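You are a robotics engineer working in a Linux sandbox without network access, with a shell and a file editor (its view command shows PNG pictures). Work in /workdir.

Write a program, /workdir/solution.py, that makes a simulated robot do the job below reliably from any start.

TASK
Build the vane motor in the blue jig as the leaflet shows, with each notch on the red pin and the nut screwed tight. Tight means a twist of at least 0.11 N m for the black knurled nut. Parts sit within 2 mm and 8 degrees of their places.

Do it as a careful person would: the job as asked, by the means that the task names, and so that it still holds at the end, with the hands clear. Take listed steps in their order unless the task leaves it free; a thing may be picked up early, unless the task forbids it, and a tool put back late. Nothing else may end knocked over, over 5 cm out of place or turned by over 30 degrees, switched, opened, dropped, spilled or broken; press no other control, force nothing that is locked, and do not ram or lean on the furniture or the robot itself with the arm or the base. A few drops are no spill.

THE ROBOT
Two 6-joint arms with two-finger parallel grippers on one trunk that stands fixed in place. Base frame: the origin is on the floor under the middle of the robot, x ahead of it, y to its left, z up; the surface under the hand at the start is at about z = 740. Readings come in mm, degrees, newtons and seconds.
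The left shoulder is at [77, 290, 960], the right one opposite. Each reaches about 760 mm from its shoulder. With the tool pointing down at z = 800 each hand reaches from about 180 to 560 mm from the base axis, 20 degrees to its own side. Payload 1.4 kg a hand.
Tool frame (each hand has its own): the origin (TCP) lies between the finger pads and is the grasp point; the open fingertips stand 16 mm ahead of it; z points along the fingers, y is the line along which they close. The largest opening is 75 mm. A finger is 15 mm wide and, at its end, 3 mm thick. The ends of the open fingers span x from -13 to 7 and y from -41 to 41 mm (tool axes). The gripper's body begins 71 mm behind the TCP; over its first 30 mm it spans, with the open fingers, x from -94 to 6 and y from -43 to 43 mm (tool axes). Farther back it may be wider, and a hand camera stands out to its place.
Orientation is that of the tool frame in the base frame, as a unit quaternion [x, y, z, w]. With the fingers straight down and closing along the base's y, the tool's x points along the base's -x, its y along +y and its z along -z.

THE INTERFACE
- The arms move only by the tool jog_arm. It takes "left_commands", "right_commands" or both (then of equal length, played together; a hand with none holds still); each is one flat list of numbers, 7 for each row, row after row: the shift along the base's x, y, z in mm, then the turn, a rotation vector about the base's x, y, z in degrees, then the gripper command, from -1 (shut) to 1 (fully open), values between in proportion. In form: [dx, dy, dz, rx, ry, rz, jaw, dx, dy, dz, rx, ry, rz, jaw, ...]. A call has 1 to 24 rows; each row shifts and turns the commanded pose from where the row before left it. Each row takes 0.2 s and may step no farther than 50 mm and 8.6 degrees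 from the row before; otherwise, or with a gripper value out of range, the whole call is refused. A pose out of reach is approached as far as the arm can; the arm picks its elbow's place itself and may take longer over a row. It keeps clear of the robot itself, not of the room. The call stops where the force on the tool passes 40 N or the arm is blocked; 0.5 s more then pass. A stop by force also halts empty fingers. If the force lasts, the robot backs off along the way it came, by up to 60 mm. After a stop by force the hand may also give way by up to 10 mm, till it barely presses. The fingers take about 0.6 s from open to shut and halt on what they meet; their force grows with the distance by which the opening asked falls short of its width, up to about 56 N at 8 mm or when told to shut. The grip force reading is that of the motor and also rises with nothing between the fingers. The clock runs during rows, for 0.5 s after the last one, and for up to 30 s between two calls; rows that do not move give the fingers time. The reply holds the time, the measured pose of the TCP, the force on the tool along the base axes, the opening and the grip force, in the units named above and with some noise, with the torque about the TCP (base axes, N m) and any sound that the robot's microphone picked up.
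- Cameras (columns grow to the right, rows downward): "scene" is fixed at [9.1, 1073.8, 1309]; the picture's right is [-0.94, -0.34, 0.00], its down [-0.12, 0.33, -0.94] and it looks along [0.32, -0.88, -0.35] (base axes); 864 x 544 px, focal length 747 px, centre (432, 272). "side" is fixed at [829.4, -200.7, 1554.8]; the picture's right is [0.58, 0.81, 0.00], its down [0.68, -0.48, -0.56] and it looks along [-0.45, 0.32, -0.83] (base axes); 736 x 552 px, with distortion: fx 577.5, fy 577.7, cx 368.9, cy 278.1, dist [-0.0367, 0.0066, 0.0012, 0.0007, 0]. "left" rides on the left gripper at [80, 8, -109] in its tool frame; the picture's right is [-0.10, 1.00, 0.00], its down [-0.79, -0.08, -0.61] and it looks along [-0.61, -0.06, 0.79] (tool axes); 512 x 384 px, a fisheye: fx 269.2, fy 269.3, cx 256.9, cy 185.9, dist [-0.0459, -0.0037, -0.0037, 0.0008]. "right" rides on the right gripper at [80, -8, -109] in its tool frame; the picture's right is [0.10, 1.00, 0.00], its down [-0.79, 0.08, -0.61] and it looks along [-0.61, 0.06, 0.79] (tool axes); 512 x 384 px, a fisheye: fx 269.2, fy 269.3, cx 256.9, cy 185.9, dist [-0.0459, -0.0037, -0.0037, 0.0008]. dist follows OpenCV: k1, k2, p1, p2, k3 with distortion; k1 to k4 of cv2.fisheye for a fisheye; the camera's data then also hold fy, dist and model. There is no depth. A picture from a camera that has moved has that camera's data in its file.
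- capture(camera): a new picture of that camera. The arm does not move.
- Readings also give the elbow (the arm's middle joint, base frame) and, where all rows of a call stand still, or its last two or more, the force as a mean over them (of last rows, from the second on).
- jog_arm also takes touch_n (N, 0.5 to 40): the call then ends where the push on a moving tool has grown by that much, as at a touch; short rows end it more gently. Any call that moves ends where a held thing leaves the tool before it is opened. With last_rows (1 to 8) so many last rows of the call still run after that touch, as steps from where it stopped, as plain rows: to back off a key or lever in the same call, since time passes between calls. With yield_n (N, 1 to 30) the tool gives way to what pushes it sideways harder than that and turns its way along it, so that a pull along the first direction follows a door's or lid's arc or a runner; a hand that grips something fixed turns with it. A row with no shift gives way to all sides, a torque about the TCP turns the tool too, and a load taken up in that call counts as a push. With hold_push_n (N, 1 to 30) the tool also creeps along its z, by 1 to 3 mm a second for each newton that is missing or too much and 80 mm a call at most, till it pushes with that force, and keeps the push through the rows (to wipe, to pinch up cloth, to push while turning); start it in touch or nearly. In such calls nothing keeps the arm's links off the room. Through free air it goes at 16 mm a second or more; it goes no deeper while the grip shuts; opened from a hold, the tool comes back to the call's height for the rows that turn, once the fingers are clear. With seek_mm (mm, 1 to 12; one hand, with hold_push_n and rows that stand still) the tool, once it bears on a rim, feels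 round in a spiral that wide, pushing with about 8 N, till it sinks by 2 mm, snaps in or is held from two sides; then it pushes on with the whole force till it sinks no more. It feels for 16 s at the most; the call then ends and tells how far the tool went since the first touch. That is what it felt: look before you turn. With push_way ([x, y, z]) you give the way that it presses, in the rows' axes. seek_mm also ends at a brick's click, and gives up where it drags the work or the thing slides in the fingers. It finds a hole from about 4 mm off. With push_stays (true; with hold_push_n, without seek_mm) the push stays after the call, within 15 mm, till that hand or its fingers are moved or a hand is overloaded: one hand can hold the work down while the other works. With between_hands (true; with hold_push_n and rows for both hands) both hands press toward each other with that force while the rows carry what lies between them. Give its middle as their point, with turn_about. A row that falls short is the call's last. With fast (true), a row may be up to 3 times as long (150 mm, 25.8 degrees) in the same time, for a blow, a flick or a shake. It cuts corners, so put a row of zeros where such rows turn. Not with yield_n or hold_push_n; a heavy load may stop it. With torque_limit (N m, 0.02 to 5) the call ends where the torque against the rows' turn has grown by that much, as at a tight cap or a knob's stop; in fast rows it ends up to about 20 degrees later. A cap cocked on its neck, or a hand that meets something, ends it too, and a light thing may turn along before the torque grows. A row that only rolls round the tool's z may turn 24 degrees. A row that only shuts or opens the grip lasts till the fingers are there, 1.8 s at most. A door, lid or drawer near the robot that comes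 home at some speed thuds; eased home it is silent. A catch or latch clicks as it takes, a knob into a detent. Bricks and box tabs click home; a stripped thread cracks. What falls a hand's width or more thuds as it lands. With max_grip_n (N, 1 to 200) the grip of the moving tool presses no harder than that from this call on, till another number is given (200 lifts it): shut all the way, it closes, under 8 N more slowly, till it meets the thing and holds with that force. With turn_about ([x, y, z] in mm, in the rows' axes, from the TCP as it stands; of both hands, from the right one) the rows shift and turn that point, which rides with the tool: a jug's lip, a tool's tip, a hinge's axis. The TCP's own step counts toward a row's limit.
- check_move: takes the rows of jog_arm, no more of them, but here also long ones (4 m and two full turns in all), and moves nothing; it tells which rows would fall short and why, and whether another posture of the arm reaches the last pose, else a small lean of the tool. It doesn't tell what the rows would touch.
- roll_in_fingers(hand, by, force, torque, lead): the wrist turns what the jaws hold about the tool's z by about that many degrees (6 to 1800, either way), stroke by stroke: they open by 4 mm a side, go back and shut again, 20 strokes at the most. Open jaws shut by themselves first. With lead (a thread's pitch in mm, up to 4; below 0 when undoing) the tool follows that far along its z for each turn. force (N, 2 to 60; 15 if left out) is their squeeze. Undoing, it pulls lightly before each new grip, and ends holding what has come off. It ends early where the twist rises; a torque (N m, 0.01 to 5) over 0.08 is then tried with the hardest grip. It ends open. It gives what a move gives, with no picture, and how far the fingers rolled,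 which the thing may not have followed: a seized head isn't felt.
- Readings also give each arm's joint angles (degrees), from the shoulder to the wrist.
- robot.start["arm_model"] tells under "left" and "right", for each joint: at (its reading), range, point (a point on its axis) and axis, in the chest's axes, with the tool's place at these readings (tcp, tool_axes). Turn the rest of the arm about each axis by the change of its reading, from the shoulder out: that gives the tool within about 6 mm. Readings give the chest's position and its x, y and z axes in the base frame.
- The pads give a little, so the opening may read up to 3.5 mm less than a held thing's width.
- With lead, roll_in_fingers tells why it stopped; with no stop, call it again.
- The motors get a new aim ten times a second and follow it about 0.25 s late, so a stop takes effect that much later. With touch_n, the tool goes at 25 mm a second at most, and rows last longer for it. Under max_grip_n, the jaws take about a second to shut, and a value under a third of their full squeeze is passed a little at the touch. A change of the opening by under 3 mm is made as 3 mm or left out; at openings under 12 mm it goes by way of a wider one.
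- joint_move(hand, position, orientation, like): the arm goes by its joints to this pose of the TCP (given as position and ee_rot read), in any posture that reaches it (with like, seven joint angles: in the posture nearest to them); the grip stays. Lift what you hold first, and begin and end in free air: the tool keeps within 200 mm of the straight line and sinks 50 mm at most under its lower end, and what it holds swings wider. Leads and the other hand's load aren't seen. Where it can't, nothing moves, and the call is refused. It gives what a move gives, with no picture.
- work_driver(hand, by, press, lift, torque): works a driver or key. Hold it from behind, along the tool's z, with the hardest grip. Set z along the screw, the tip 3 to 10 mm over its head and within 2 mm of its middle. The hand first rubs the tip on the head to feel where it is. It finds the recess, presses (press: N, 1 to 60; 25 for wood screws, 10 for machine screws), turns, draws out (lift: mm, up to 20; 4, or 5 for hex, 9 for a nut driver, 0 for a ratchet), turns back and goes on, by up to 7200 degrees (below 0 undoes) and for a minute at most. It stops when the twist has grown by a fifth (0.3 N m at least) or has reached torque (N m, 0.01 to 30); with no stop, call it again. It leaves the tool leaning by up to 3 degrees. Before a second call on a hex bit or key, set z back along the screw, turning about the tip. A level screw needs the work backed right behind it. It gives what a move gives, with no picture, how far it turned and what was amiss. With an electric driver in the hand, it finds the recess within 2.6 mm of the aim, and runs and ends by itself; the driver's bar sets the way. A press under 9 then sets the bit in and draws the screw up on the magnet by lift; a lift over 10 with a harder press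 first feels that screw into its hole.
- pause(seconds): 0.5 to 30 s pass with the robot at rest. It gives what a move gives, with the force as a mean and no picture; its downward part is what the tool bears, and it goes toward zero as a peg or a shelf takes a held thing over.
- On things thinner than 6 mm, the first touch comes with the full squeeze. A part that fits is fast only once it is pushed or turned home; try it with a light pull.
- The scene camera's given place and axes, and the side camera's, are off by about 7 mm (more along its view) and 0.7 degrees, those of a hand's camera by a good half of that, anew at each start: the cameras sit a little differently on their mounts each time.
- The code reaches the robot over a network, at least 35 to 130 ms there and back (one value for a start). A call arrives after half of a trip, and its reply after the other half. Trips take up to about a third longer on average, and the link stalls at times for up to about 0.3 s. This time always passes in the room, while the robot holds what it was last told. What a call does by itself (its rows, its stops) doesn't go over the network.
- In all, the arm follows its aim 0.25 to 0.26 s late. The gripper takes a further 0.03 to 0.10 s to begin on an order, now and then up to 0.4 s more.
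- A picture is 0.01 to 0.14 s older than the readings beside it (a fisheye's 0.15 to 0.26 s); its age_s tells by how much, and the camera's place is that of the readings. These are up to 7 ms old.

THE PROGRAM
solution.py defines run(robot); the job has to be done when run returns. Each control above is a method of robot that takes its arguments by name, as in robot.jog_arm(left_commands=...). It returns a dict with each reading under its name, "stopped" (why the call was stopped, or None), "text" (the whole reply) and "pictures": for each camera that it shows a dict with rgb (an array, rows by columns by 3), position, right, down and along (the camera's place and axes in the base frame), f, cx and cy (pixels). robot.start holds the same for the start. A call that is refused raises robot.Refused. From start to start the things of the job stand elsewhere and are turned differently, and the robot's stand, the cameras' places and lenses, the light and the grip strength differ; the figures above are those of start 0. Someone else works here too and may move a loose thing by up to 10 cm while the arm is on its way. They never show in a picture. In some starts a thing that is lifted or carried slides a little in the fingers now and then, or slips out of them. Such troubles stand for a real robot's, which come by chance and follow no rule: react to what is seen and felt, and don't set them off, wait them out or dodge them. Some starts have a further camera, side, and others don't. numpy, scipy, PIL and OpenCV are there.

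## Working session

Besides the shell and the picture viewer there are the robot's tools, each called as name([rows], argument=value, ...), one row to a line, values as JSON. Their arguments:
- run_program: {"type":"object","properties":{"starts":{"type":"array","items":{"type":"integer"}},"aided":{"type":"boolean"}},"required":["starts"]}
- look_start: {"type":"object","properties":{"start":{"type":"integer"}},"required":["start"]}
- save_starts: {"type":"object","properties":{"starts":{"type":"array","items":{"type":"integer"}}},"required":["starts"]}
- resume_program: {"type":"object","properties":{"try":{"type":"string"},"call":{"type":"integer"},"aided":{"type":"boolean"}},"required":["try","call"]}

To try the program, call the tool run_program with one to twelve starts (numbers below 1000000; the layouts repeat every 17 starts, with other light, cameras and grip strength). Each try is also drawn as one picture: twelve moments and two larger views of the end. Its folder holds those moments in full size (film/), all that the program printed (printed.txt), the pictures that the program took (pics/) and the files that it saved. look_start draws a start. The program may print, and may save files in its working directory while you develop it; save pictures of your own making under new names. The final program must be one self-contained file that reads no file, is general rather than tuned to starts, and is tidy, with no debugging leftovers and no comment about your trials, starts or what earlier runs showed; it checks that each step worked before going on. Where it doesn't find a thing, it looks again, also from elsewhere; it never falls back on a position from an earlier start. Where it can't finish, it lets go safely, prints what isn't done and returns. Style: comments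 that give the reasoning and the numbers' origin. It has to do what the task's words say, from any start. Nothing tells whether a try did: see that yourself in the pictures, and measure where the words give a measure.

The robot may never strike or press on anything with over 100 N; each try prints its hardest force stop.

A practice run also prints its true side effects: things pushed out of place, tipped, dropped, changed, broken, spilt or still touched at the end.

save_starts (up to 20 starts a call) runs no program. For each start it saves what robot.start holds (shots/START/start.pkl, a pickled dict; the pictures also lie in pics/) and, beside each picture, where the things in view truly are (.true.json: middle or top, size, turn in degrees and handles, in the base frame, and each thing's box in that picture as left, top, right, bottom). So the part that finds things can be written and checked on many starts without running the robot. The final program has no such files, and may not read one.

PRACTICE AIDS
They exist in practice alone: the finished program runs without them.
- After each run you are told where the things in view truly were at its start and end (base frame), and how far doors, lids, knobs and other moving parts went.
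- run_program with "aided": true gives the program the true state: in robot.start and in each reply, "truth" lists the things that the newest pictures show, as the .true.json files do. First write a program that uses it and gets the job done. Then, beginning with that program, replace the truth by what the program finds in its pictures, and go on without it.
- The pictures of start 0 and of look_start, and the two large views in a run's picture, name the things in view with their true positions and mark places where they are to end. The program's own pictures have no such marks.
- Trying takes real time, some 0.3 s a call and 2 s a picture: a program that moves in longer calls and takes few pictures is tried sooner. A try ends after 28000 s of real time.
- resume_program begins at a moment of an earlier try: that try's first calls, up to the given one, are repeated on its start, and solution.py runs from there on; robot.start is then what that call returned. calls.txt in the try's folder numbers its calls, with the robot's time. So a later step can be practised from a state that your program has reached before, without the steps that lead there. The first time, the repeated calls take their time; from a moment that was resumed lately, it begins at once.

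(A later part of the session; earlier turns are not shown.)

```bash
cd /workdir && cat src/b_vision.py src/d_bench.py
```

```text
# ---------------------------------------------------------------- pictures

def sample(image, pixels, kind=cv2.INTER_LINEAR):
    """The image at a two-dimensional array of pixel positions; zero outside it."""
    return cv2.remap(image, pixels.astype(np.float32), None, kind)


def edge_field(image, blur):
    """Per pixel the cosine and sine of twice the gradient's angle, faded where it is weak."""
    smooth = cv2.GaussianBlur(image, (0, 0), blur)
    dx, dy = (cv2.Sobel(smooth, cv2.CV_32F, *order, scale=1 / 8) for order in ((1, 0), (0, 1)))
    xx, yy, xy = (dx * dx).sum(2), (dy * dy).sum(2), (dx * dy).sum(2)
    return np.dstack([xx - yy, 2 * xy]) / (xx + yy + 12)[..., None]


class Picture:
    """One picture of a hand camera. Its place follows the arm's newest calibration."""

    def __init__(self, arm, data):
        self.arm, self.lens = arm, data
        self.rgb = data['rgb'].astype(np.float32)
        self.joints = arm.joints
        self.fingers = Fingers(arm.opening)
        self.edges = edge_field(self.rgb, 0.9)
        self.free = self.free_part()
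        self.locate()

    def locate(self):
        self.tool = self.arm.truly(self.joints)
        self.camera = self.tool @ self.arm.eye()

    def free_part(self):
        """1 where neither the gripper (all rows from 268 on) nor the lens's rim shows."""
        rows, columns = np.indices(self.rgb.shape[:2])
        hidden = (rows > 268) | (np.hypot(columns - self.lens['cx'], rows - self.lens['cy']) > 262)
        hidden = hidden.astype(np.uint8)
        for side in (1, -1):
            corners = self.through_lens(carry(inverse(self.arm.eye()), self.fingers.corners(side)))
            for k in range(0, len(corners) - 3, 3):
                cv2.fillConvexPoly(hidden, cv2.convexHull(np.int32(corners[k:k + 6].round())), 1)
        hidden[[0, -1]] = hidden[:, [0, -1]] = 1
        return 1 - cv2.dilate(hidden, np.ones((5, 5))).astype(np.float32)

    def drift(self, earlier):
        """By how many pixels the scene has moved since an earlier picture."""
        before, now = (np.uint8(picture.rgb.mean(2)) for picture in (earlier, self))
        corners = cv2.goodFeaturesToTrack(before, 60, 0.02, 8, mask=np.uint8(self.free))
        if corners is None:
            return 0
        found = cv2.calcOpticalFlowPyrLK(before, now, corners, None)[0]
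        return np.percentile(np.linalg.norm(found - corners, axis=2), 70)  # a held thing stays put

    def through_lens(self, points):
        radius = np.hypot(points[..., 0], points[..., 1]) + 1e-9
        angle = np.minimum(np.arctan2(radius, points[..., 2]), 1.4)
        scale = angle * np.polyval([*self.lens['dist'][::-1], 1], angle * angle) / radius
        return np.stack([self.lens['f'] * scale * points[..., 0] + self.lens['cx'],
                         self.lens['fy'] * scale * points[..., 1] + self.lens['cy']], -1)

    def project(self, points):
        return self.through_lens(carry(inverse(self.camera), points))

    def shows(self, points):
        return sample(self.free, self.project(points)[None])[0] > 0.9

    def colours(self, points):
        return sample(self.rgb, self.project(points)[None])[0]

    def red(self, points):
        """Which points show the vanes' red: 1.7 to 2.4 times their green, where bronze has 1.2."""
        colours = self.colours(points)
        return (colours[:, 0] > 1.45 * colours[:, 1]) & self.shows(points)

    def in_view(self, points, blockers):
        """Which points none of the blockers hides."""
        free = np.ones(len(points), bool)
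        for thing in blockers:
            if free.any():
                local = inverse(thing.frame)
                free[free] = ~thing.shape.hides(carry(local, points[free]), carry(local, self.camera[:3, 3]))
        return free

    def across(self, points, tangents):
        """Pixels of edge points, the edges' normals there, and the pixels per mm along them."""
        pixels = self.project(points)
        along = (self.project(points + 0.01 * tangents) - pixels) / 0.01
        length = np.linalg.norm(along, axis=1) + 1e-9
        return pixels, along[:, ::-1] * [1, -1] / length[:, None], length

    def nearest_edges(self, pixels, normals, reach):
        """How far along each normal the likeliest edge lies, and how strong it is."""
        steps = np.arange(-reach - 1, reach + 1.01, 0.5)
        line = pixels[:, None] + normals[:, None] * steps[:, None]
        profile = sum(sample(self.rgb, line + k * normals[:, None, ::-1] * [1, -1], cv2.INTER_CUBIC)
                      for k in (-1, 0, 1)) / 3
        change = (profile[:, 3:] - profile[:, :-3]) / 1.5
        slope = np.linalg.norm(change, axis=2)
        before, peak, after = slope[:, :-2], slope[:, 1:-1], slope[:, 2:]
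        strength = np.where((peak > before) & (peak >= after) & (peak > 3.5), peak, 0)
        offset = steps[1:-4] + 0.75 + np.clip(
            0.25 * (before - after) / np.minimum(before - 2 * peak + after, -1e-6), -0.5, 0.5)
        # The lens spreads the brighter side over the darker one by up to a quarter pixel.
        offset += 0.17 * np.sign(change.sum(2))[:, 1:-1] * np.minimum(strength / 40, 1.5)
        merit = strength / (strength + 10) * np.exp(-0.5 * (offset / (0.6 * reach)) ** 2)
        best = np.arange(len(pixels)), merit.argmax(1)
        return offset[best], strength[best]


def usable_edges(shape, frame, picture, blockers):
    """The shape's edge samples that nothing hides and no neighbouring edge blurs."""
    points, tangents, source = shape.seen_from(carry(inverse(frame), picture.camera[:3, 3]))
    world = carry(frame, points)
    good = picture.shows(world) | isinstance(shape, Fingers)
    good[good] = picture.in_view(world[good], blockers)
    pixels, normals, length = picture.across(world[good], tangents[good] @ frame[:3, :3].T)
    aside = np.abs(normals @ pixels.T - (normals * pixels).sum(1)[:, None])
    close = np.linalg.norm(pixels[:, None] - pixels, axis=2) ** 2 - aside ** 2 < 1.6 ** 2
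    blurred = (close & (aside > 0.7) & (aside < 2.8)).any(1)
    # From afar that leaves too little of a bearing, but its rings blur alike on all sides.
    good[good] = ~(blurred & (blurred.sum() < 0.6 * len(blurred))) & (length > 0.3)
    return points[good], tangents[good], source[good]


class Fit:
    """Pulls a shape from a guessed pose onto the edges in some pictures.

    doubt holds the guess's six standard deviations along the given axes. The
    results are frame, information (of the pictures alone, for one pixel of
    noise), count of samples, and support, the share of them that found an edge.
    """

    def __init__(self, shape, guess, pictures, doubt, axes=np.eye(3), blockers=(), reach=4):
        turn = np.kron(np.eye(2), axes)
        prior = turn @ np.diag(1 / doubt ** 2) @ turn.T
        self.frame = guess
        for number, pixels in enumerate((reach, reach, 3, 2, 2)):
            if number % 2 == 0:
                edges = [usable_edges(shape, self.frame, p, blockers) for p in pictures]
            rows = [self.measure(p, *e, pixels) for p, e in zip(pictures, edges) if len(e[0])]
            rows = np.concatenate(rows) if rows else np.zeros((0, 9))
            slopes, offset, strength, self.source = rows[:, :6], *rows[:, 6:].T
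            twist = np.zeros(6)
            for width in (0.5 * pixels, 0.3 * pixels, 0.2 * pixels):
                weight = strength / (strength + 15) / (1 + ((offset - slopes @ twist) / width) ** 2)
                self.information = slopes.T * weight @ slopes
                twist = np.linalg.solve(self.information + prior,
                                        slopes.T @ (weight * offset) + prior @ gap(self.frame, guess))
            self.frame = moved(self.frame, twist)
        self.found = (strength > 0) & (np.abs(offset - slopes @ twist) < 0.8)
        self.count = len(rows)
        self.support = self.found.sum() / (self.count + 5)

    def measure(self, picture, points, tangents, source, reach):
        world = carry(self.frame, points)
        pixels, normals, _ = picture.across(world, tangents @ self.frame[:3, :3].T)
        slopes = np.stack([((picture.project(world + 0.01 * way) - pixels) * normals).sum(1) / 0.01
                           for way in np.eye(3)], 1)
        return np.column_stack([slopes, np.cross(world - self.frame[:3, 3], slopes),
                                *picture.nearest_edges(pixels, normals, reach), source])

    def support_of(self, prism):
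        own = self.source == prism
        return self.found[own].sum() / (own.sum() + 3)


def best_fit(shape, guesses, picture, doubt, **options):
    """Edges lie a few pixels apart, so a fit may catch on the wrong one; several starts cure that."""
    return max((Fit(shape, guess, [picture], doubt, **options) for guess in guesses),
               key=lambda fit: fit.support)


def search(shape, guess, picture, span, step, yaws=(0,), most=120):
    """Poses round the guess, one for each yaw, the best match of the outline first."""
    line = np.linspace(-span, span, 2 * int(span / step) + 1)
    shifts = np.stack(np.meshgrid(line, line, [0]), -1).reshape(-1, 3)
    results = []
    for yaw in yaws:
        frame = guess @ upright(0, 0, 0, yaw)
        points, tangents = (rows[::len(rows) // most + 1]
                            for rows in shape.profile(carry(inverse(frame), picture.camera[:3, 3])))
        points = carry(frame, points)
        x, y = picture.across(points, tangents @ frame[:3, :3].T)[1].T
        pixels = picture.project(points + shifts[:, None])
        free = sample(picture.free, pixels)
        agreement = (sample(picture.edges, pixels) * np.c_[x * x - y * y, 2 * x * y]).sum(2)
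        score = (agreement * free).sum(1) / (free.sum(1) + len(points) / 4)  # a glimpse is not a match
        results.append((score.max(), pose(shifts[score.argmax()]) @ frame))
    return [frame for _, frame in sorted(results, key=lambda result: -result[0])]


def to_notch(frame, picture, otherwise):
    """A plate's frame, turned to where the picture shows its notch, or else as the other frame is.

    The notch has too few edge samples for a fit, but over its 13 degrees the colour at the
    rim differs from that of the face just inside: by 0.3 and more, against 0.15 by chance.
    """
    angles = np.arange(-180, 180, 0.5)
    rings = [carry(frame, hoop(radius, 10, angles)) for radius in (22, 23, 25.7, 26.6, 27.5)]
    colours = np.log([picture.colours(points) + 10 for points in rings])
    change = np.linalg.norm(colours[2:] - colours[:2].mean(0), axis=2).mean(0)
    change /= change + 0.3
    plain = 1.6 * (uniform_filter1d(change, 25, mode='wrap') - uniform_filter1d(change, 67, mode='wrap'))
    hidden = uniform_filter1d(1.0 * ~picture.shows(rings[-1]), 41, mode='wrap') > 0.01
    plain = uniform_filter1d(plain, 5, mode='wrap') * ~hidden
    print('   notch', angles[plain.argmax()], round(plain.max(), 2), 'before', round(yaw_of(inverse(frame) @ otherwise), 1))  # DEBUG
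    return frame @ upright(0, 0, 0, angles[plain.argmax()] if plain.max() > 0.24 else yaw_of(inverse(frame) @ otherwise))


# ---------------------------------------------------------------- finding things, and calibrating on the jig

CELL = 1.5  # of the maps of the bench
GRID = np.stack(np.meshgrid(np.arange(100, 760, CELL), np.arange(-440, 440, CELL), [0.0],
                            indexing='ij'), -1)[:, :, 0]
ON_BENCH = spread([6, 6, 2.5], [0.6, 0.6, 6])  # doubt about a thing that stands on the bench


def ring(inner, outer, length=0, yaw=0):
    """A kernel that averages over a ring, or with a length over a band round a line."""
    line = np.arange(-int((outer + length / 2) / CELL), int((outer + length / 2) / CELL) + 1) * CELL
    place = (line[:, None] + 1j * line) * np.exp(-1j * np.radians(yaw))
    distance = np.hypot(np.maximum(np.abs(place.real) - length / 2, 0), place.imag)
    kernel = (distance >= inner) & (distance <= outer)
    return np.float32(kernel / kernel.sum()), np.angle(place)


class Map:
    """A picture laid onto the level plane at some height over the bench.

    Colours are logarithms relative to the green bench's, so light and colour cast drop out.
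    """

    def __init__(self, picture, height):
        pixels = picture.project(GRID + UP * (TABLE + height))
        self.rgb = sample(picture.rgb, pixels)
        # What lies far off or at a slant is too coarse to count much.
        far = np.linalg.norm(GRID + UP * TABLE - picture.camera[:3, 3], axis=2)
        self.weight = sample(picture.free, pixels) * np.float32(np.minimum(300 / far, 1) ** 4)
        colour = np.log(self.rgb + 8)
        near = self.weight > 0.5 * self.weight.max()
        if near.any():
            green = 2 * colour[..., 1] - colour[..., 0] - colour[..., 2]
            colour -= np.median(colour[near & (green >= np.percentile(green[near], 75))], axis=0)
        self.light = colour.mean(2)
        self.warm = colour[..., 0] - colour[..., 2]
        self.red = np.float32(self.rgb[..., 0] > 1.45 * self.rgb[..., 1])
        self.white = (self.light > 0.45) * (1 - self.red)
        self.bare = np.float32((self.light < 0.45) & (np.abs(self.warm) < 0.2))
        self.edges = edge_field(self.rgb, 0.8)

    def mean(self, layer, *band):
        kernel = ring(*band)[0]
        seen = self.weight > 0
        return (cv2.filter2D(layer * seen, -1, kernel)
                / np.maximum(cv2.filter2D(np.float32(seen), -1, kernel), 0.6))

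    def circle(self, radius):
        """Near 1 at the middle of a circular edge of this radius."""
        kernel, angle = ring(radius - CELL / 2, radius + CELL / 2)
        edges = self.edges * (self.weight > 0)[..., None]
        return -(cv2.filter2D(edges[..., 0], -1, np.float32(kernel * np.cos(2 * angle)))
                 - cv2.filter2D(edges[..., 1], -1, np.float32(kernel * np.sin(2 * angle))))


# For each shape: the height of its top face, and how much each place of a map looks like it.
# The holder is a white bar with a little red on it. The rotor's slots are edges that
# run across a circle of 14 mm, and so count below zero.
LOOKS = {
    JIG: (15, lambda m: ramp(m.mean(m.warm, 50, 75) - m.mean(m.warm, 0, 40), 0.1, 1.5)),
    HOLDER: (15, lambda m: np.max([m.mean(m.white + m.red, 0, 20, 105, yaw) - m.mean(m.white, 34, 44, 105, yaw)
                                   for yaw in range(0, 180, 12)], axis=0)
             * np.interp(m.mean(m.red, 0, 62), [0, 0.006, 0.15, 0.3], [0, 1, 1, 0])),
    LOWER_PLATE: (10, lambda m: m.circle(29) * ramp(m.mean(m.warm, 17, 26), 0.1, 0.4)),
    BEARING: (8, lambda m: m.circle(14) * ramp(m.mean(m.warm, 8.5, 11.5) - m.mean(m.warm, 17, 22), 0, 0.2)
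              * ramp(m.mean(m.warm, 17, 25), 0.6, 0.3)),
    CYLINDER: (24, lambda m: (m.circle(29) + cv2.dilate(m.circle(22.4), np.ones((3, 3)))) / 2
               * ramp(m.mean(np.abs(m.warm), 17, 27), 0.5, 0.2)),
    ROTOR: (49.5, lambda m: (m.circle(19.7) - m.circle(14)) * ramp(np.abs(m.mean(m.warm, 8, 18)), 0.6, 0.3)),
    FALLEN: (22, lambda m: 1.5 * m.mean(np.linalg.norm(m.edges, axis=2), 0, 22)
             * ramp(np.abs(m.mean(m.warm, 0, 15)), 0.6, 0.3)),
    VANE: (23, lambda m: ramp(m.mean(m.red, 0, 4), 0.1, 0.5) * ramp(m.mean(m.red, 25, 35), 0.3, 0.1)),
    NUT: (16, lambda m: m.circle(13.4) * ramp(m.mean(m.light, 0, 12), 0.1, -0.4)),
    LYING: (14, lambda m: ramp(m.mean(m.light, 22, 30) - m.mean(m.light, 0, 9), 0, 1.5)),
}
LOOKS[UPPER_PLATE] = LOOKS[LOWER_PLATE]


def candidates(shape, pictures, count, taken=()):
    """The places that look most like the shape in all the pictures together."""
    height, likeness = LOOKS[shape]
    score = weight = 0
    for picture in pictures:
        view = Map(picture, height)
        like = likeness(view)
        if shape.radius < 45:  # the leaflet's drawings of parts have no bench round them
            like = like * ramp(view.mean(view.bare, 32, 48), 0.15, 0.4)
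        # The widening lets pictures agree that are a few millimetres at odds.
        score = score + cv2.dilate(np.float32(like), np.ones((3, 3))) * view.weight
        weight = weight + view.weight
    score = cv2.GaussianBlur(score / (weight + 0.3), (0, 0), 1.2)
    for thing in taken:
        if thing.frame[2, 3] < TABLE + 7:
            score[thing.shape.covers(carry(inverse(thing.frame), GRID))] = 0
    places = []
    while len(places) < count and score.max() > 0.1:
        place = GRID.reshape(-1, 3)[score.argmax()]
        places.append((score.max(), upright(*place[:2], TABLE)))
        score[np.linalg.norm(GRID - place, axis=2) < min(1.6 * shape.radius, 70)] = 0
    return places


class Calibration:
    """Works out both arms' errors, and the jig's place, from pictures of the jig and the fingers."""

    def __init__(self, arms):
        self.arms, self.jig, self.sightings = arms, None, []

    def add(self, picture, fit, of_jig):
        seen = inverse(picture.camera) @ fit.frame
        # Neighbouring samples err alike, hence 1.5 pixels where each is good to a fifth.
        noise = 1.5 ** 2 * np.linalg.inv(fit.information + np.diag(1 / spread(50, 20) ** 2))
        self.sightings.append((picture.arm, picture.joints, seen, noise, of_jig))
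        for _ in range(2 if len(self.sightings) > 12 else 4):
            self.improve()
        picture.locate()

    def improve(self):
        """One Gauss-Newton step for the errors of both arms and the jig's x, y and yaw."""
        size = len(ERROR_SIZES)
        prior = 1 / np.r_[ERROR_SIZES, ERROR_SIZES, 100, 100, 1] ** 2
        normal = np.diag(prior)
        pull = -prior * np.r_[self.arms[0].errors, self.arms[1].errors, 0, 0, 0]
        for arm, joints, seen, noise, of_jig in self.sightings:
            tool = arm.truly(joints)
            camera = tool @ arm.eye()
            thing = camera @ seen
            slopes = np.zeros((6, len(prior)))
            own = slopes[:, size * self.arms.index(arm):]
            own[:, EYE] = lever(thing[:3, 3] - camera[:3, 3]) @ np.kron(np.eye(2), tool[:3, :3])
            if of_jig:
                turns = lever(thing[:3, 3] - tool[:3, 3]) @ arm.chain(arm.true_joints(joints))[1]
                own[:, OFFSET], own[:, SAG], own[:3, BASE] = turns, turns * arm.levers(joints), np.eye(3)
                slopes[[0, 1, 5], [-3, -2, -1]] = -1
                noise = noise + np.radians(0.15) ** 2 * turns @ turns.T  # the joints' play
            error = gap(thing, self.jig if of_jig else tool)
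            weight = np.linalg.inv(noise + np.diag(spread(0.25, 0.1) ** 2))
            normal += slopes.T @ weight @ slopes
            pull += slopes.T @ weight @ error
        step = np.linalg.solve(normal, pull)
        for arm, change in zip(self.arms, (step[:size], step[size:-3])):
            arm.errors = arm.errors + change
        if self.jig is not None:
            self.jig = moved(self.jig, np.r_[step[-3:-1], 0, 0, 0, step[-1]])

    def views_of_jig(self, arm):
        return sum(seer is arm and of_jig for seer, *_, of_jig in self.sightings)

    def see_fingers(self, picture):
        """The open fingers' outline tells where the camera sits on the hand."""
        picture.locate()
        guesses = [picture.tool @ pose((x, y, 0)) for x in (-3, 0, 3) for y in (-3, 0, 3)]
        fit = best_fit(picture.fingers, guesses, picture, spread(4, 0.5), reach=6)
        if fit.support > 0.6:
            self.add(picture, fit, False)

    def find_jig(self, picture):
        """Looks for the jig anywhere in a picture. It has a support over 0.8, its drawing on the leaflet 0.5."""
        picture.locate()
        for _, place in candidates(JIG, [picture], 2):
            found = search(JIG, place, picture, 15, 2.5, range(0, 180, 5))[:2]
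            fit = best_fit(JIG, [frame @ upright(0, 0, 0, yaw) for frame in found for yaw in (0, 180)],
                           picture, spread(15, 3), reach=6)
            pin = picture.colours(carry(fit.frame, [[*RED_PIN, z] for z in range(30, 62, 4)]))
            if fit.count > 200 and fit.support > 0.7 and (pin[:, 0] > 1.15 * pin[:, 1]).mean() > 0.6:
                return upright(*fit.frame[:2, 3], TABLE, yaw_of(fit.frame))
        return None

    def see_jig(self, picture):
        """Fits the jig near its known place; an arm's first picture may have it 50 mm off."""
        picture.locate()
        if picture.shows(carry(self.jig, JIG.points)).mean() > 0.5:
            span, yaws = (14, (0,)) if self.views_of_jig(picture.arm) else (50, (-5, 0, 5))
            fit = best_fit(JIG, search(JIG, self.jig, picture, span, 2.5, yaws)[:2], picture, spread(15, 3), reach=6)
            print('   cal', picture.arm.hand, fit.count, round(fit.support, 2), report(gap(self.jig, fit.frame)))  # DEBUG
            if fit.count > 200 and fit.support > 0.6:
                self.add(picture, fit, True)
```

```bash
cd /workdir && cat src/e_plan.py src/f_survey.py
```

```text
# ---------------------------------------------------------------- planning the grips

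class Part:
    """How a shape is held.

    width: across the fingers. tips: how far the fingertips stay over its foot. top: where the
    gripped wall ends. period: the turn after which it is the same again (0 if it is round).
    weight: in N, from its size and its metal.
    """

    def __init__(self, width, tips, top, period, weight):
        self.width, self.tips, self.top, self.period, self.weight = width, tips, top, period, weight
        self.wide, self.ajar = min(75, width + max(14, tips / 1.5)), width + 8  # the openings to take it and to let go
        self.small = 20 < width < 30  # too small for its size in a picture to tell its distance


PARTS = {BEARING: Part(28, 3.5, 8, 0, 0.3), LOWER_PLATE: Part(58, 3, 10, 360, 2), UPPER_PLATE: Part(58, 3, 10, 360, 2),
         CYLINDER: Part(58, 12, 24, 360, 2), ROTOR: Part(39.4, 35, 49.5, 90, 2.2), VANE: Part(4, 17, 23, 180, 0),
         NUT: Part(26.8, 7, 16, 0, 0.4), FALLEN: Part(39.4, 11, 39.4, 360, 2.2),
         LYING: Part(26.8, 6, 26.8, 360, 0.4), UPTURNED: Part(26.8, 2.5, 10, 0, 0.4)}
LEANS = (-24, -16, -8, 0, 8, 16, 24, 30, 36)  # beyond these the camera comes down among the parts
FALLEN_LEANS = (-35, -30, -20, 0, 12, 24, 36)  # a swing that rights a thing has to begin far back
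YAW_STEP = 6


class Seat:
    """Where a thing is to go, with some heights over that place.

    clear: its foot passes over all that is near. gate: it meets the first close fit.
    loose: it may be let go. aim: the hand makes for this; 4 mm too deep press it down with 2 N.
    play: how far it can be off at the gate, along its x and y.
    """

    def __init__(self, frame, clear=0.0, gate=0.0, loose=1.5, aim=-4.0, play=(0.6, 0.6)):
        self.frame, self.clear, self.gate, self.loose, self.aim, self.play = frame, clear, gate, loose, aim, play

    def at(self, frame):
        return Seat(frame, self.clear, self.gate, self.loose, self.aim, self.play)


class Way:
    """One move of a thing: one of its grips, and the seat, turned the way that the thing arrives."""

    def __init__(self, cost, thing, grips, grip, seat):
        self.cost, self.thing, self.grips, self.grip, self.seat = cost, thing, grips, grip, seat
        self.arm, self.hold = grips.kinds[grip[0]][0], grips.holds[grip]  # hold: the tool in the thing's frame


class Grips:
    """All the ways to hold one shape: a row for each arm and lean, a column for each yaw."""

    def __init__(self, arms, shape):
        self.shape, self.part, self.fallen = shape, PARTS[shape], isinstance(shape, Fallen)
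        self.step = 180 if shape in (VANE, *ENDS) else YAW_STEP
        # A round thing touches each finger along one upright line. A leaning finger reaches
        # lowest with its front corner, so that line is brought nearer to it. A flat vane can
        # be held by either corner, which keeps the fingers away from the rotor's shaft.
        self.kinds = [(arm, lean, across) for arm in arms for lean in (FALLEN_LEANS if self.fallen else LEANS)
                      for across in ((3, -3, 6, -5) if shape is VANE else (1 + lean / 12,))]
        self.holds = np.array([[self.hold(yaw, lean, across) for yaw in range(0, 360, self.step)]
                               for _, lean, across in self.kinds])

    def hold(self, yaw, lean, across):
        """across: where the thing's axis crosses the fingertips' edge, along the tool's x."""
        axes = tool_axes(yaw, lean)
        x, y, z = axes @ [across, 0, 16]
        return pose([-x, -y, self.part.tips - (z if self.shape is VANE else (TIPS @ axes[2]).min())], axes)

    def costs(self, frame, rises, opening, obstacles):
        """How awkward each grip is with the thing there and at these heights over it; inf if it can't be."""
        foot = raised(frame, rises[0])
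        far = np.linalg.norm(obstacles[:, :2] - foot[:2, 3], axis=1)
        above = obstacles[:, 2] - foot[2, 3] - self.part.tips + 6 * (self.shape is VANE)
        # Near the tips the fingers are slim; the hand spreads out only higher up.
        near = (above > 0.1) & (far < np.minimum(opening / 2 + 35 + 3 * above, 200))
        near = np.r_[obstacles[far < 200 if self.fallen else near], [[0, 0, 0]]]
        table = []
        for (arm, lean, across), holds in zip(self.kinds, self.holds):
            joints, room = arm.joints_for(np.array([raised(frame, rise) @ holds for rise in rises]))
            elbow = np.degrees(joints[..., ELBOW])  # the straighter, the more the arm creeps and jumps
            cost = (ramp(elbow, 55, 35) + 2 * ramp(elbow, 35, 20) + ramp(room, 10, 3)).max(0)
            cost += abs(lean - 1) / 20 + 1.5 * ramp(lean, -8, -24) + 0.4 * (abs(across) > 4)
            for rise in (0, SAFE - frame[2, 3]):
                cost += 6 * arm.hidden(raised(frame, rise) @ holds, Thing(self.shape, frame))
            cost[room.min(0) < 3] = np.inf
            cost[(foot @ holds @ HAND[:, HAND[2] < 0])[:, 2].min(1) < TABLE + 6] = np.inf  # all but the tips
            for k in np.flatnonzero(np.isfinite(cost)):
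                points = carry(inverse(foot @ holds[k]), near)
                clear = min(Fingers(width).clearance(points) for width in (opening, self.part.width))
                x, y, z = points.T
                in_sight = (x > 30) & (np.abs(y) < 20) & (16 - z > 1.56 * (x - 15))  # between camera and tips
                cost[k] += 3 * ramp(clear, 6, 1.5) + 4 * ramp(in_sight.sum(), 20, 80) if clear > 1.5 else np.inf
            table.append(cost)
        return np.array(table)

    def taking(self, frame, obstacles, balked=()):
        """The costs of taking the thing; the fingers should not come down where they have failed before."""
        local = carry(inverse(frame), obstacles)
        covered = (self.shape.covers(local, -1) & (local[:, 2] > self.shape.high[2] + 3)).any()
        low = frame[2, 3] < TABLE + 10
        lowest = -self.part.tips * (low and self.part.small)  # the fingers feel for the bench beside it
        again = sum(np.abs(wrapped(heading(frame @ self.holds) - yaw, 180)) < 30 for yaw in balked)
        return self.costs(frame, (lowest, 20), self.part.wide, obstacles) + 10 * covered * low + 4 * again

    def putting(self, seat, obstacles):
        costs = self.costs(seat.frame, (max(1.5, seat.loose - 2.5), seat.clear + 6), self.part.ajar, obstacles)
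        if self.shape is UPTURNED:  # the fingers stay level, and the second swing begins with the same grip
            costs[:, 1:] = np.inf
            if costs.min() < np.inf:
                costs += self.taking(seat.frame @ inverse(UPTURNED.swung), obstacles)
        return costs

    def longest_turn(self, frame, rises, opening, obstacles):
        """The grip from which the hand can turn farthest clockwise round the thing, and how far."""
        easy = self.costs(frame, rises, opening, obstacles) < 2.5
        easy &= np.array([lean >= 0 for _, lean, _ in self.kinds])[:, None]
        runs = np.array([[np.argmin(np.roll(row[::-1], k + 1)) for k in range(len(row))] for row in easy])
        return np.unravel_index(runs.argmax(), runs.shape), (runs.max() - 1) * self.step

    def turns(self):
        """The shifts of the columns that leave the thing as it is."""
        return range(0, 360 // self.step, max(1, self.part.period // self.step))

    def best_way(self, thing, seat, taking, putting, turns):
        """The cheapest way by two tables of costs, with the seat turned by one of the given shifts."""
        total = np.array([taking + np.roll(putting, -turn, 1) for turn in turns])
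        turn, kind, yaw = np.unravel_index(total.argmin(), total.shape)
        return Way(total.min(), thing, self, (kind, yaw), seat.at(seat.frame @ upright(0, 0, 0, turns[turn] * self.step)))

    def by_way_of(self, thing, stop, taking, stopping, putting):
        """The first leg of the cheapest way that sets the thing down at a stop and takes it anew."""
        putting = np.min([np.roll(putting, -turn, 1) for turn in self.turns()], axis=0)
        ways = []
        for turn in range(360 // self.step):
            ways.append(self.best_way(thing, stop, taking, stopping, [turn]))
            ways[-1].cost += (np.roll(stopping, -turn, 1) + putting).min()
        return min(ways, key=lambda way: way.cost)


# ---------------------------------------------------------------- what lies where

# Poses from which the left hand sees its half of the bench: x, y, z, yaw and lean.
# They keep clear of a leaflet that stands as near as 500 mm. The right hand's are mirrored.
OVERVIEWS = ((250, 180, 950, 0, 0), (370, 160, 940, -10, 5), (450, 140, 930, -15, 15), (400, 60, 930, -35, 15))
FURTHER_VIEWS = ((300, 280, 900, 40, 0), (400, 250, 900, 30, 15), (380, -20, 900, -50, 30), (300, 40, 900, -60, 0))
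PARKED = (250, 330, 950, 0, 0)
LOOSE = (HOLDER, LOWER_PLATE, UPPER_PLATE, BEARING, BEARING, CYLINDER, ROTOR, NUT)


def own_pose(arm, x, y, z, yaw, lean):
    return pose((x, y * arm.side, z), tool_axes(yaw * arm.side, lean))


def best_views(thing, pictures, blockers):
    """The three pictures that show most of a thing from nearest by."""
    def merit(picture):
        points = carry(thing.frame, thing.shape.points[::10])
        shown = (picture.shows(points) & picture.in_view(points, blockers)).mean()
        return shown ** 2 / np.linalg.norm(picture.camera[:3, 3] - thing.frame[:3, 3]) ** 2
    return sorted(pictures, key=merit)[::-1][:3]


def locate(shape, guess, picture, span, yaws=(0,), blockers=()):
    """Fits a thing that stands on the bench within span of the guess, turned by about one of the yaws."""
    def fits(guesses):
        return [Fit(shape, frame, [picture], ON_BENCH, blockers=blockers) for frame in guesses]

    step = max(1.2, np.linalg.norm(picture.camera[:3, 3] - guess[:3, 3]) / 130)
    # A notch is too small to be sought before the rim is found; the cylinder's bore is off-centre, though.
    fit = max(fits(search(shape, guess, picture, span, step, yaws[::15] if shape is CYLINDER else yaws)[:3]),
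              key=lambda fit: fit.support)
    if shape.name == 'holder':  # its long edges hold a fit even where the ends have caught wrongly
        return max(fits(fit.frame @ pose((x, 0, 0)) for x in (0, -3.5, 3.5)), key=lambda fit: fit.support)
    if shape is CYLINDER and len(yaws) > 1:
        return max(fits(search(shape, fit.frame, picture, 2, 1, yaws, 400)[:5]),
                   key=lambda fit: fit.support + 0.15 * fit.support_of(NOTCH))
    if shape in ENDS:  # where its ends don't tell, the guess stands
        for f in fits(fit.frame @ upright(0, 0, 0, yaw) for yaw in (0, 180) if span in (10, 16)): print('   ends', round(yaw_of(f.frame)), round(f.support, 2), [round(f.support_of(k), 2) for k in ENDS[shape]])  # DEBUG
        return max(fits(fit.frame @ upright(0, 0, 0, yaw) for yaw in (0, 180)),
                   key=lambda fit: fit.support + sum(map(fit.support_of, ENDS[shape]))
                   + 0.08 * fit.frame[:3, 0] @ guess[:3, 0])
    if shape in PLATES:
        fit.frame = to_notch(fit.frame, picture, guess)
    return fit


def all_yaws(shape):
    period, step = {HOLDER: (360, 5), CYLINDER: (360, 3), ROTOR: (90, 10),
                    FALLEN: (180, 10), LYING: (180, 10), VANE: (180, 10)}.get(shape, (1, 1))
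    return range(0, period, step)


class Bench:
    """Keeps the jig, the parts in it, and the loose things."""

    def __init__(self, arms):
        self.arms, self.calibration = arms, Calibration(arms)
        self.loose, self.built = [], []
        self.holder = None
        self.corners = None  # of the stretch of bench that things have been seen on
        self.edge = None     # the y at which the brown table begins

    def stack(self, jig):
        """The parts built in so far, for a pose of the jig."""
        return [Thing(part.shape, jig @ part.frame) for part in self.built]

    def things(self, but=None):
        jig = self.calibration.jig
        return [Thing(JIG, jig), *self.stack(jig), *(t for t in self.loose if t is not but)]

    def obstacles(self, but=None):
        """Points on all things, on the brown table, and on a wall that leans as the leaflet does."""
        (near, _, _), (far, _, _) = self.corners
        wall = [[far + 15 + 0.73 * height, y, TABLE + height] for height in range(0, 260, 10) for y in range(-300, 300, 15)]
        table = [[x, self.edge + y * y, TABLE + 20] for x in np.arange(near - 60, far + 60, 5) for y in range(12)]
        return np.concatenate([carry(t.frame, t.shape.seen_from(np.array([300, 0, 3000.0]))[0])
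                               for t in self.things(but)] + [wall, table])

    def park(self, arm):
        if apart(arm.tool(), own_pose(arm, *PARKED)) > 40:
            arm.travel(own_pose(arm, *PARKED))

    def call(self, arm):
        """Makes room for one arm to work."""
        self.park(self.arms[arm is self.arms[0]])

    def tour(self, arm, views):
        """Takes a picture from each of these poses."""
        self.call(arm)
        arm.set_jaw(75)
        pictures = []
        for view in views:
            try:
                arm.travel(view)
                pictures.append(arm.look())
            except Trouble as trouble:
                print(f'A view is left out: {trouble}.')
        return pictures

    def calibrate(self, arm, views):
        """Takes pictures of the bench, and then of the jig from many sides; returns them all."""
        calibration, pictures = self.calibration, self.tour(arm, [own_pose(arm, *view) for view in views])[::-1]
        for picture in pictures:
            calibration.see_fingers(picture)
        for picture in pictures:
            if calibration.jig is None:
                calibration.jig = calibration.find_jig(picture)
        if calibration.jig is None:
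            return pictures
        for picture in pictures:
            calibration.see_jig(picture)
        for view in self.views_of(arm, raised(calibration.jig, 20), 4):
            for picture in self.tour(arm, [view]):
                pictures.append(picture)
                calibration.see_jig(picture)
        return pictures

    def views_of(self, arm, target, count):
        """Poses at a safe height that show the target beside the fingertips, from far-apart sides."""
        views = []
        for yaw in range(-135, 136, 15):
            for lean in (0, 15, 30):
                axes = tool_axes(yaw, lean)
                eye, sight = axes @ arm.mount[:3, 3], axes @ [-0.37, 0, 0.93]
                distance = (SAFE + 30 + eye[2] - target[2, 3]) / -sight[2]
                view = pose(target[:3, 3] - distance * sight - eye, axes)
                if arm.joints_for(view)[1] > 6 and view[0, 3] > BEAM_X and arm.hidden(view, Thing(BEARING, target)) == 0:
                    views.append((yaw, lean, view))
        chosen = views[:1]
        while len(chosen) < min(count, len(views)):
            chosen.append(max(views, key=lambda v: min(np.hypot(v[0] - c[0], 2 * (v[1] - c[1])) for c in chosen)))
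        return [view for *_, view in sorted(chosen, key=lambda v: v[0])]

    def spot(self, sought, pictures, weak, lost=None):
        """The thing of this shape that the pictures show best and that is not known yet.

        A thing in plain view has a merit over 0.7, a chance likeness seldom over 0.5.
        So a weak match is only for when no more pictures are to come.
        """
        least, best = 0.15 if weak else 0.55, None
        others = [thing for thing in self.things(lost) if thing.slot is None]
        # The rotor stands on a foot of 8 mm and topples at a touch; the nut has to drop for that.
        for shape in {'rotor': (ROTOR, FALLEN), 'nut': (NUT, LYING) if lost else (NUT,)}.get(sought.name, (sought,)):
            for score, place in candidates(shape, pictures, 3, others):
                merit, frame = self.judge(shape, score, place, pictures, others)
                if merit > least:
                    least, best = merit, Thing(shape, upright(*frame[:2, 3], TABLE, yaw_of(frame)))
            if least > 0.75:
                break
        return best

    @staticmethod
    def judge(shape, score, place, pictures, others):
        """The merit and the fitted pose of a place that has this score for looking like the shape."""
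        views = best_views(Thing(shape, place), pictures, others)
        long = shape in (HOLDER, *ENDS)  # a map shows the middle of these only roughly
        fits = [locate(shape, place, view, min(shape.radius / 2, 35) if long else 6, all_yaws(shape), others)
                for view in views[:2]]
        supports = [fit.support for fit in fits]
        merit = score + np.mean(supports) - 0.5
        if shape is BEARING:  # from afar its rings blur into one another, but nothing else has their colours
            merit = score + max(score, *supports) - 0.5
        elif long:  # one view may fit by chance, or the wrong way round, so the same pose has to fit three
            supports = [np.mean([locate(shape, fit.frame, view, 6, (0,), others).support for view in views])
                        for fit in fits]
            merit = 3 * (max(supports) - 0.42)
            if shape is HOLDER:  # its support is over 0.9, but the leaflet's lines lend it up to 0.7
                merit = score + 3 * (max(supports) - 0.85)
        print('   ', 'fallen' * (shape in ENDS), shape.name, place[:2, 3], round(score, 2), [(round(float(f.support), 2), round(yaw_of(f.frame))) for f in fits], np.round(supports, 2) if long else '', round(merit, 2))  # DEBUG
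        best = fits[np.argmax(supports)]
        return merit, best.frame if best.support > 0.6 else place

    def pocket(self, plate, pictures):
        """How much the brightness varies across the rim of a bearing pocket: 0.3 or more, on a plain face 0.05."""
        others, changes = self.things(plate), [0]
        for picture in best_views(plate, pictures, others):
            frame = Fit(LOWER_PLATE, plate.frame, [picture], ON_BENCH, blockers=others).frame
            rings = [carry(frame, hoop(radius, 10)) for radius in range(11, 19)]
            seen = np.all([picture.shows(points) & picture.in_view(points, others) for points in rings], axis=0)
            changes += list(np.ptp(np.log([picture.colours(points).mean(1) + 10 for points in rings]), axis=0)[seen])
        return np.mean(changes)

    def survey(self):
        """Calibrates both arms and finds every loose thing, if need be with a second round of pictures."""
        if self.holder: return  # DEBUG
        pictures = []
        for views in (OVERVIEWS, FURTHER_VIEWS):
            pictures += [picture for arm in self.arms for picture in self.calibrate(arm, views)]
            missing = self.take_stock(pictures, views is FURTHER_VIEWS)
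            if missing is None:
                return
        raise Trouble(f'the {missing.name} is not in sight')

    def take_stock(self, pictures, last):
        """Notes where everything lies; returns the first shape that is not found."""
        print('  jig views', [self.calibration.views_of_jig(arm) for arm in self.arms])  # DEBUG
        if min(self.calibration.views_of_jig(arm) for arm in self.arms) < 3:
            return JIG
        for picture in pictures:
            picture.locate()
        self.loose, missing = [], list(LOOSE)
        for weak in (False, last):  # a half-hidden thing may show only when its neighbours are known
            for shape in list(missing):
                if thing := self.spot(shape, pictures, weak):
                    self.loose.append(thing)
                    missing.remove(shape)
        if missing:
            return missing[0]
        plates = [thing for thing in self.loose if thing.shape in PLATES]
        print('   pockets', [round(self.pocket(plate, pictures), 2) for plate in plates])  # DEBUG
        for plate, shape in zip(sorted(plates, key=lambda plate: self.pocket(plate, pictures)), PLATES):
            plate.shape = shape
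        self.corners = np.tile(self.calibration.jig[:3, 3], (2, 1))
        self.widen(self.things())
        self.edge = self.brown_table(pictures)
        self.holder = next(thing for thing in self.loose if thing.shape is HOLDER)
        self.loose += [Thing(VANE, None, slot) for slot in VANE_SLOTS]
        self.update(self.holder, self.holder.frame)
        return None

    def widen(self, things):
        points = np.concatenate([self.corners, *(carry(thing.frame, thing.shape.points) for thing in things)])
        self.corners = np.array([points.min(0), points.max(0)])

    def brown_table(self, pictures):
        """A table 20 mm higher adjoins the bench on the left. Unless seen, it counts as touching the parts."""
        depth = (GRID[:, 0, 0] > self.corners[0, 0]) & (GRID[:, 0, 0] < self.corners[1, 0])
        brown = seen = 0
        for view in (Map(picture, 0) for picture in pictures):
            brown = brown + ((view.warm > 0.2) * view.weight)[depth].sum(0)
            seen = seen + view.weight[depth].sum(0)
        line = GRID[0, :, 1]
        return min(line[(brown > 0.7 * seen) & (line > self.corners[1, 1] - 20)], default=self.corners[1, 1])

    def update(self, thing, frame):
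        """Stands a thing upright at a fitted pose, by the least turn that its symmetry allows."""
        if isinstance(thing.shape, Fallen) and tilt_of(frame) > 45:
            spin = upright(0, 0, 0, np.degrees(np.arctan2(frame[2, 1], frame[2, 0])))  # a swing leaves x on top
            thing.shape, frame = thing.shape.better, frame @ spin @ thing.shape.righted
        period = 360 if thing is self.holder else PARTS[thing.shape].period
        turn = wrapped(yaw_of(frame) - yaw_of(thing.frame), period) if period else 0
        thing.frame = upright(*frame[:3, 3], yaw_of(thing.frame) + turn)
        for vane in self.loose:
            if vane.slot is not None:
                vane.frame = self.holder.frame @ upright(vane.slot, 0, 4, 90)

    def check(self, thing, picture, span, turned=False):
        """Fits a thing again near its known place, and tells whether it is there."""
        if thing is self.holder or thing.slot is not None:
            # The holder's long edges fix a vane far better than its own short ones do.
            vanes = [vane for vane in self.loose if vane.slot is not None]
            shape = Shape('holder', *HOLDER.prisms, *(Prism((4, 10), 4, 27, (vane.slot, 0)) for vane in vanes))
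            others = [other for other in self.things(self.holder) if other not in vanes]
            thing, fit = self.holder, locate(shape, self.holder.frame, picture, span,
                                             (-6, -3, 0, 3, 6) if turned else (0,), others)
        else:
            fit = locate(thing.shape, thing.frame, picture, span,
                         all_yaws(thing.shape) if turned else (0,), self.things(thing))
        print('   check', thing.shape.name, fit.count, round(fit.support, 2), report(gap(thing.frame, fit.frame)), 'z', round(fit.frame[2, 3], 1), 'notch', round(fit.support_of(NOTCH), 2))  # DEBUG
        there = fit.support > 0.55 and fit.count > 20
        if turned and thing.shape is CYLINDER:  # a faint notch is believed only where it was seen before
            as_before = abs(yaw_of(inverse(thing.frame) @ fit.frame)) < 10
            there &= fit.support > 0.65 and (fit.support_of(NOTCH) > 0.2 or as_before)
        if there:
            self.update(thing, fit.frame)
        return there

    def check_nut(self, nut, picture):
        """Finds which face is up. In a close look a boss on top gains 0.45 to 0.85 of support, chance under 0.2."""
        plain, boss = (locate(shape, nut.frame, picture, 10, blockers=self.things(nut)) for shape in (NUT, UPTURNED))
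        print('   boss', round(plain.support, 2), round(boss.support, 2), round(boss.support_of(BOSS), 2))  # DEBUG
        nut.shape = UPTURNED if boss.support + boss.support_of(BOSS) - plain.support > 0.33 else NUT

    def check_round(self, thing, picture):
        """Like check, from higher up; the neighbours are fitted too, so that the fingers can avoid them."""
        for other in self.loose:
            near = apart(other.frame, thing.frame) < 70 + other.shape.radius
            if near and other is not thing and other.slot is None and (other is not self.holder or thing.slot is None):
                self.check(other, picture, 14)
        return self.check(thing, picture, 16, True)

    def seek(self, thing):
        """Looks for a thing that has been moved: first round its last place, then all over the bench."""
        thing = thing if thing.slot is None else self.holder
        arms = sorted(self.arms, key=lambda arm: -arm.side * thing.frame[1, 3])
        pictures = []
        for views, arm in itertools.product((None, OVERVIEWS, FURTHER_VIEWS), arms):
            pictures += self.tour(arm, [own_pose(arm, *v) for v in views] if views else self.views_of(arm, thing.frame, 3))
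            found = pictures and self.spot(thing.shape, pictures, views is FURTHER_VIEWS and arm is arms[1], thing)
            if found:
                thing.shape = found.shape
                self.update(thing, found.frame)
                self.edge = max(self.edge, carry(thing.frame, thing.shape.points)[:, 1].max())
                return self.widen([thing])
        raise Trouble(f'the {thing.shape.name} is not in sight')

    def stops(self, thing):
        """Free places on the bench, well apart, where a thing can be set down for a while."""
        places = GRID[::8, ::8].reshape(-1, 3)
        places = places[((places > self.corners[0] + 10) & (places < self.corners[1] - 10))[:, :2].all(1)]
        places = places[places[:, 1] < self.edge - thing.shape.radius - 20]
        for other in self.things(thing):
            places = places[~other.shape.covers(carry(inverse(other.frame), places), min(thing.shape.radius + 20, 49))]
        # Both arms reach best about 350 mm ahead of the robot, midway between them.
        chosen = []
        for place in sorted(places, key=lambda place: np.hypot(place[0] - 350, place[1] / 2)):
            if len(chosen) < 8 and all(np.linalg.norm(place - other) > 60 for other in chosen):
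                chosen.append(place)
        return [upright(*place[:2], TABLE, yaw) for place in chosen
                for yaw in ((0, 45, 90, 135) if thing.shape in (VANE, UPTURNED, *ENDS) else (0,))]
```

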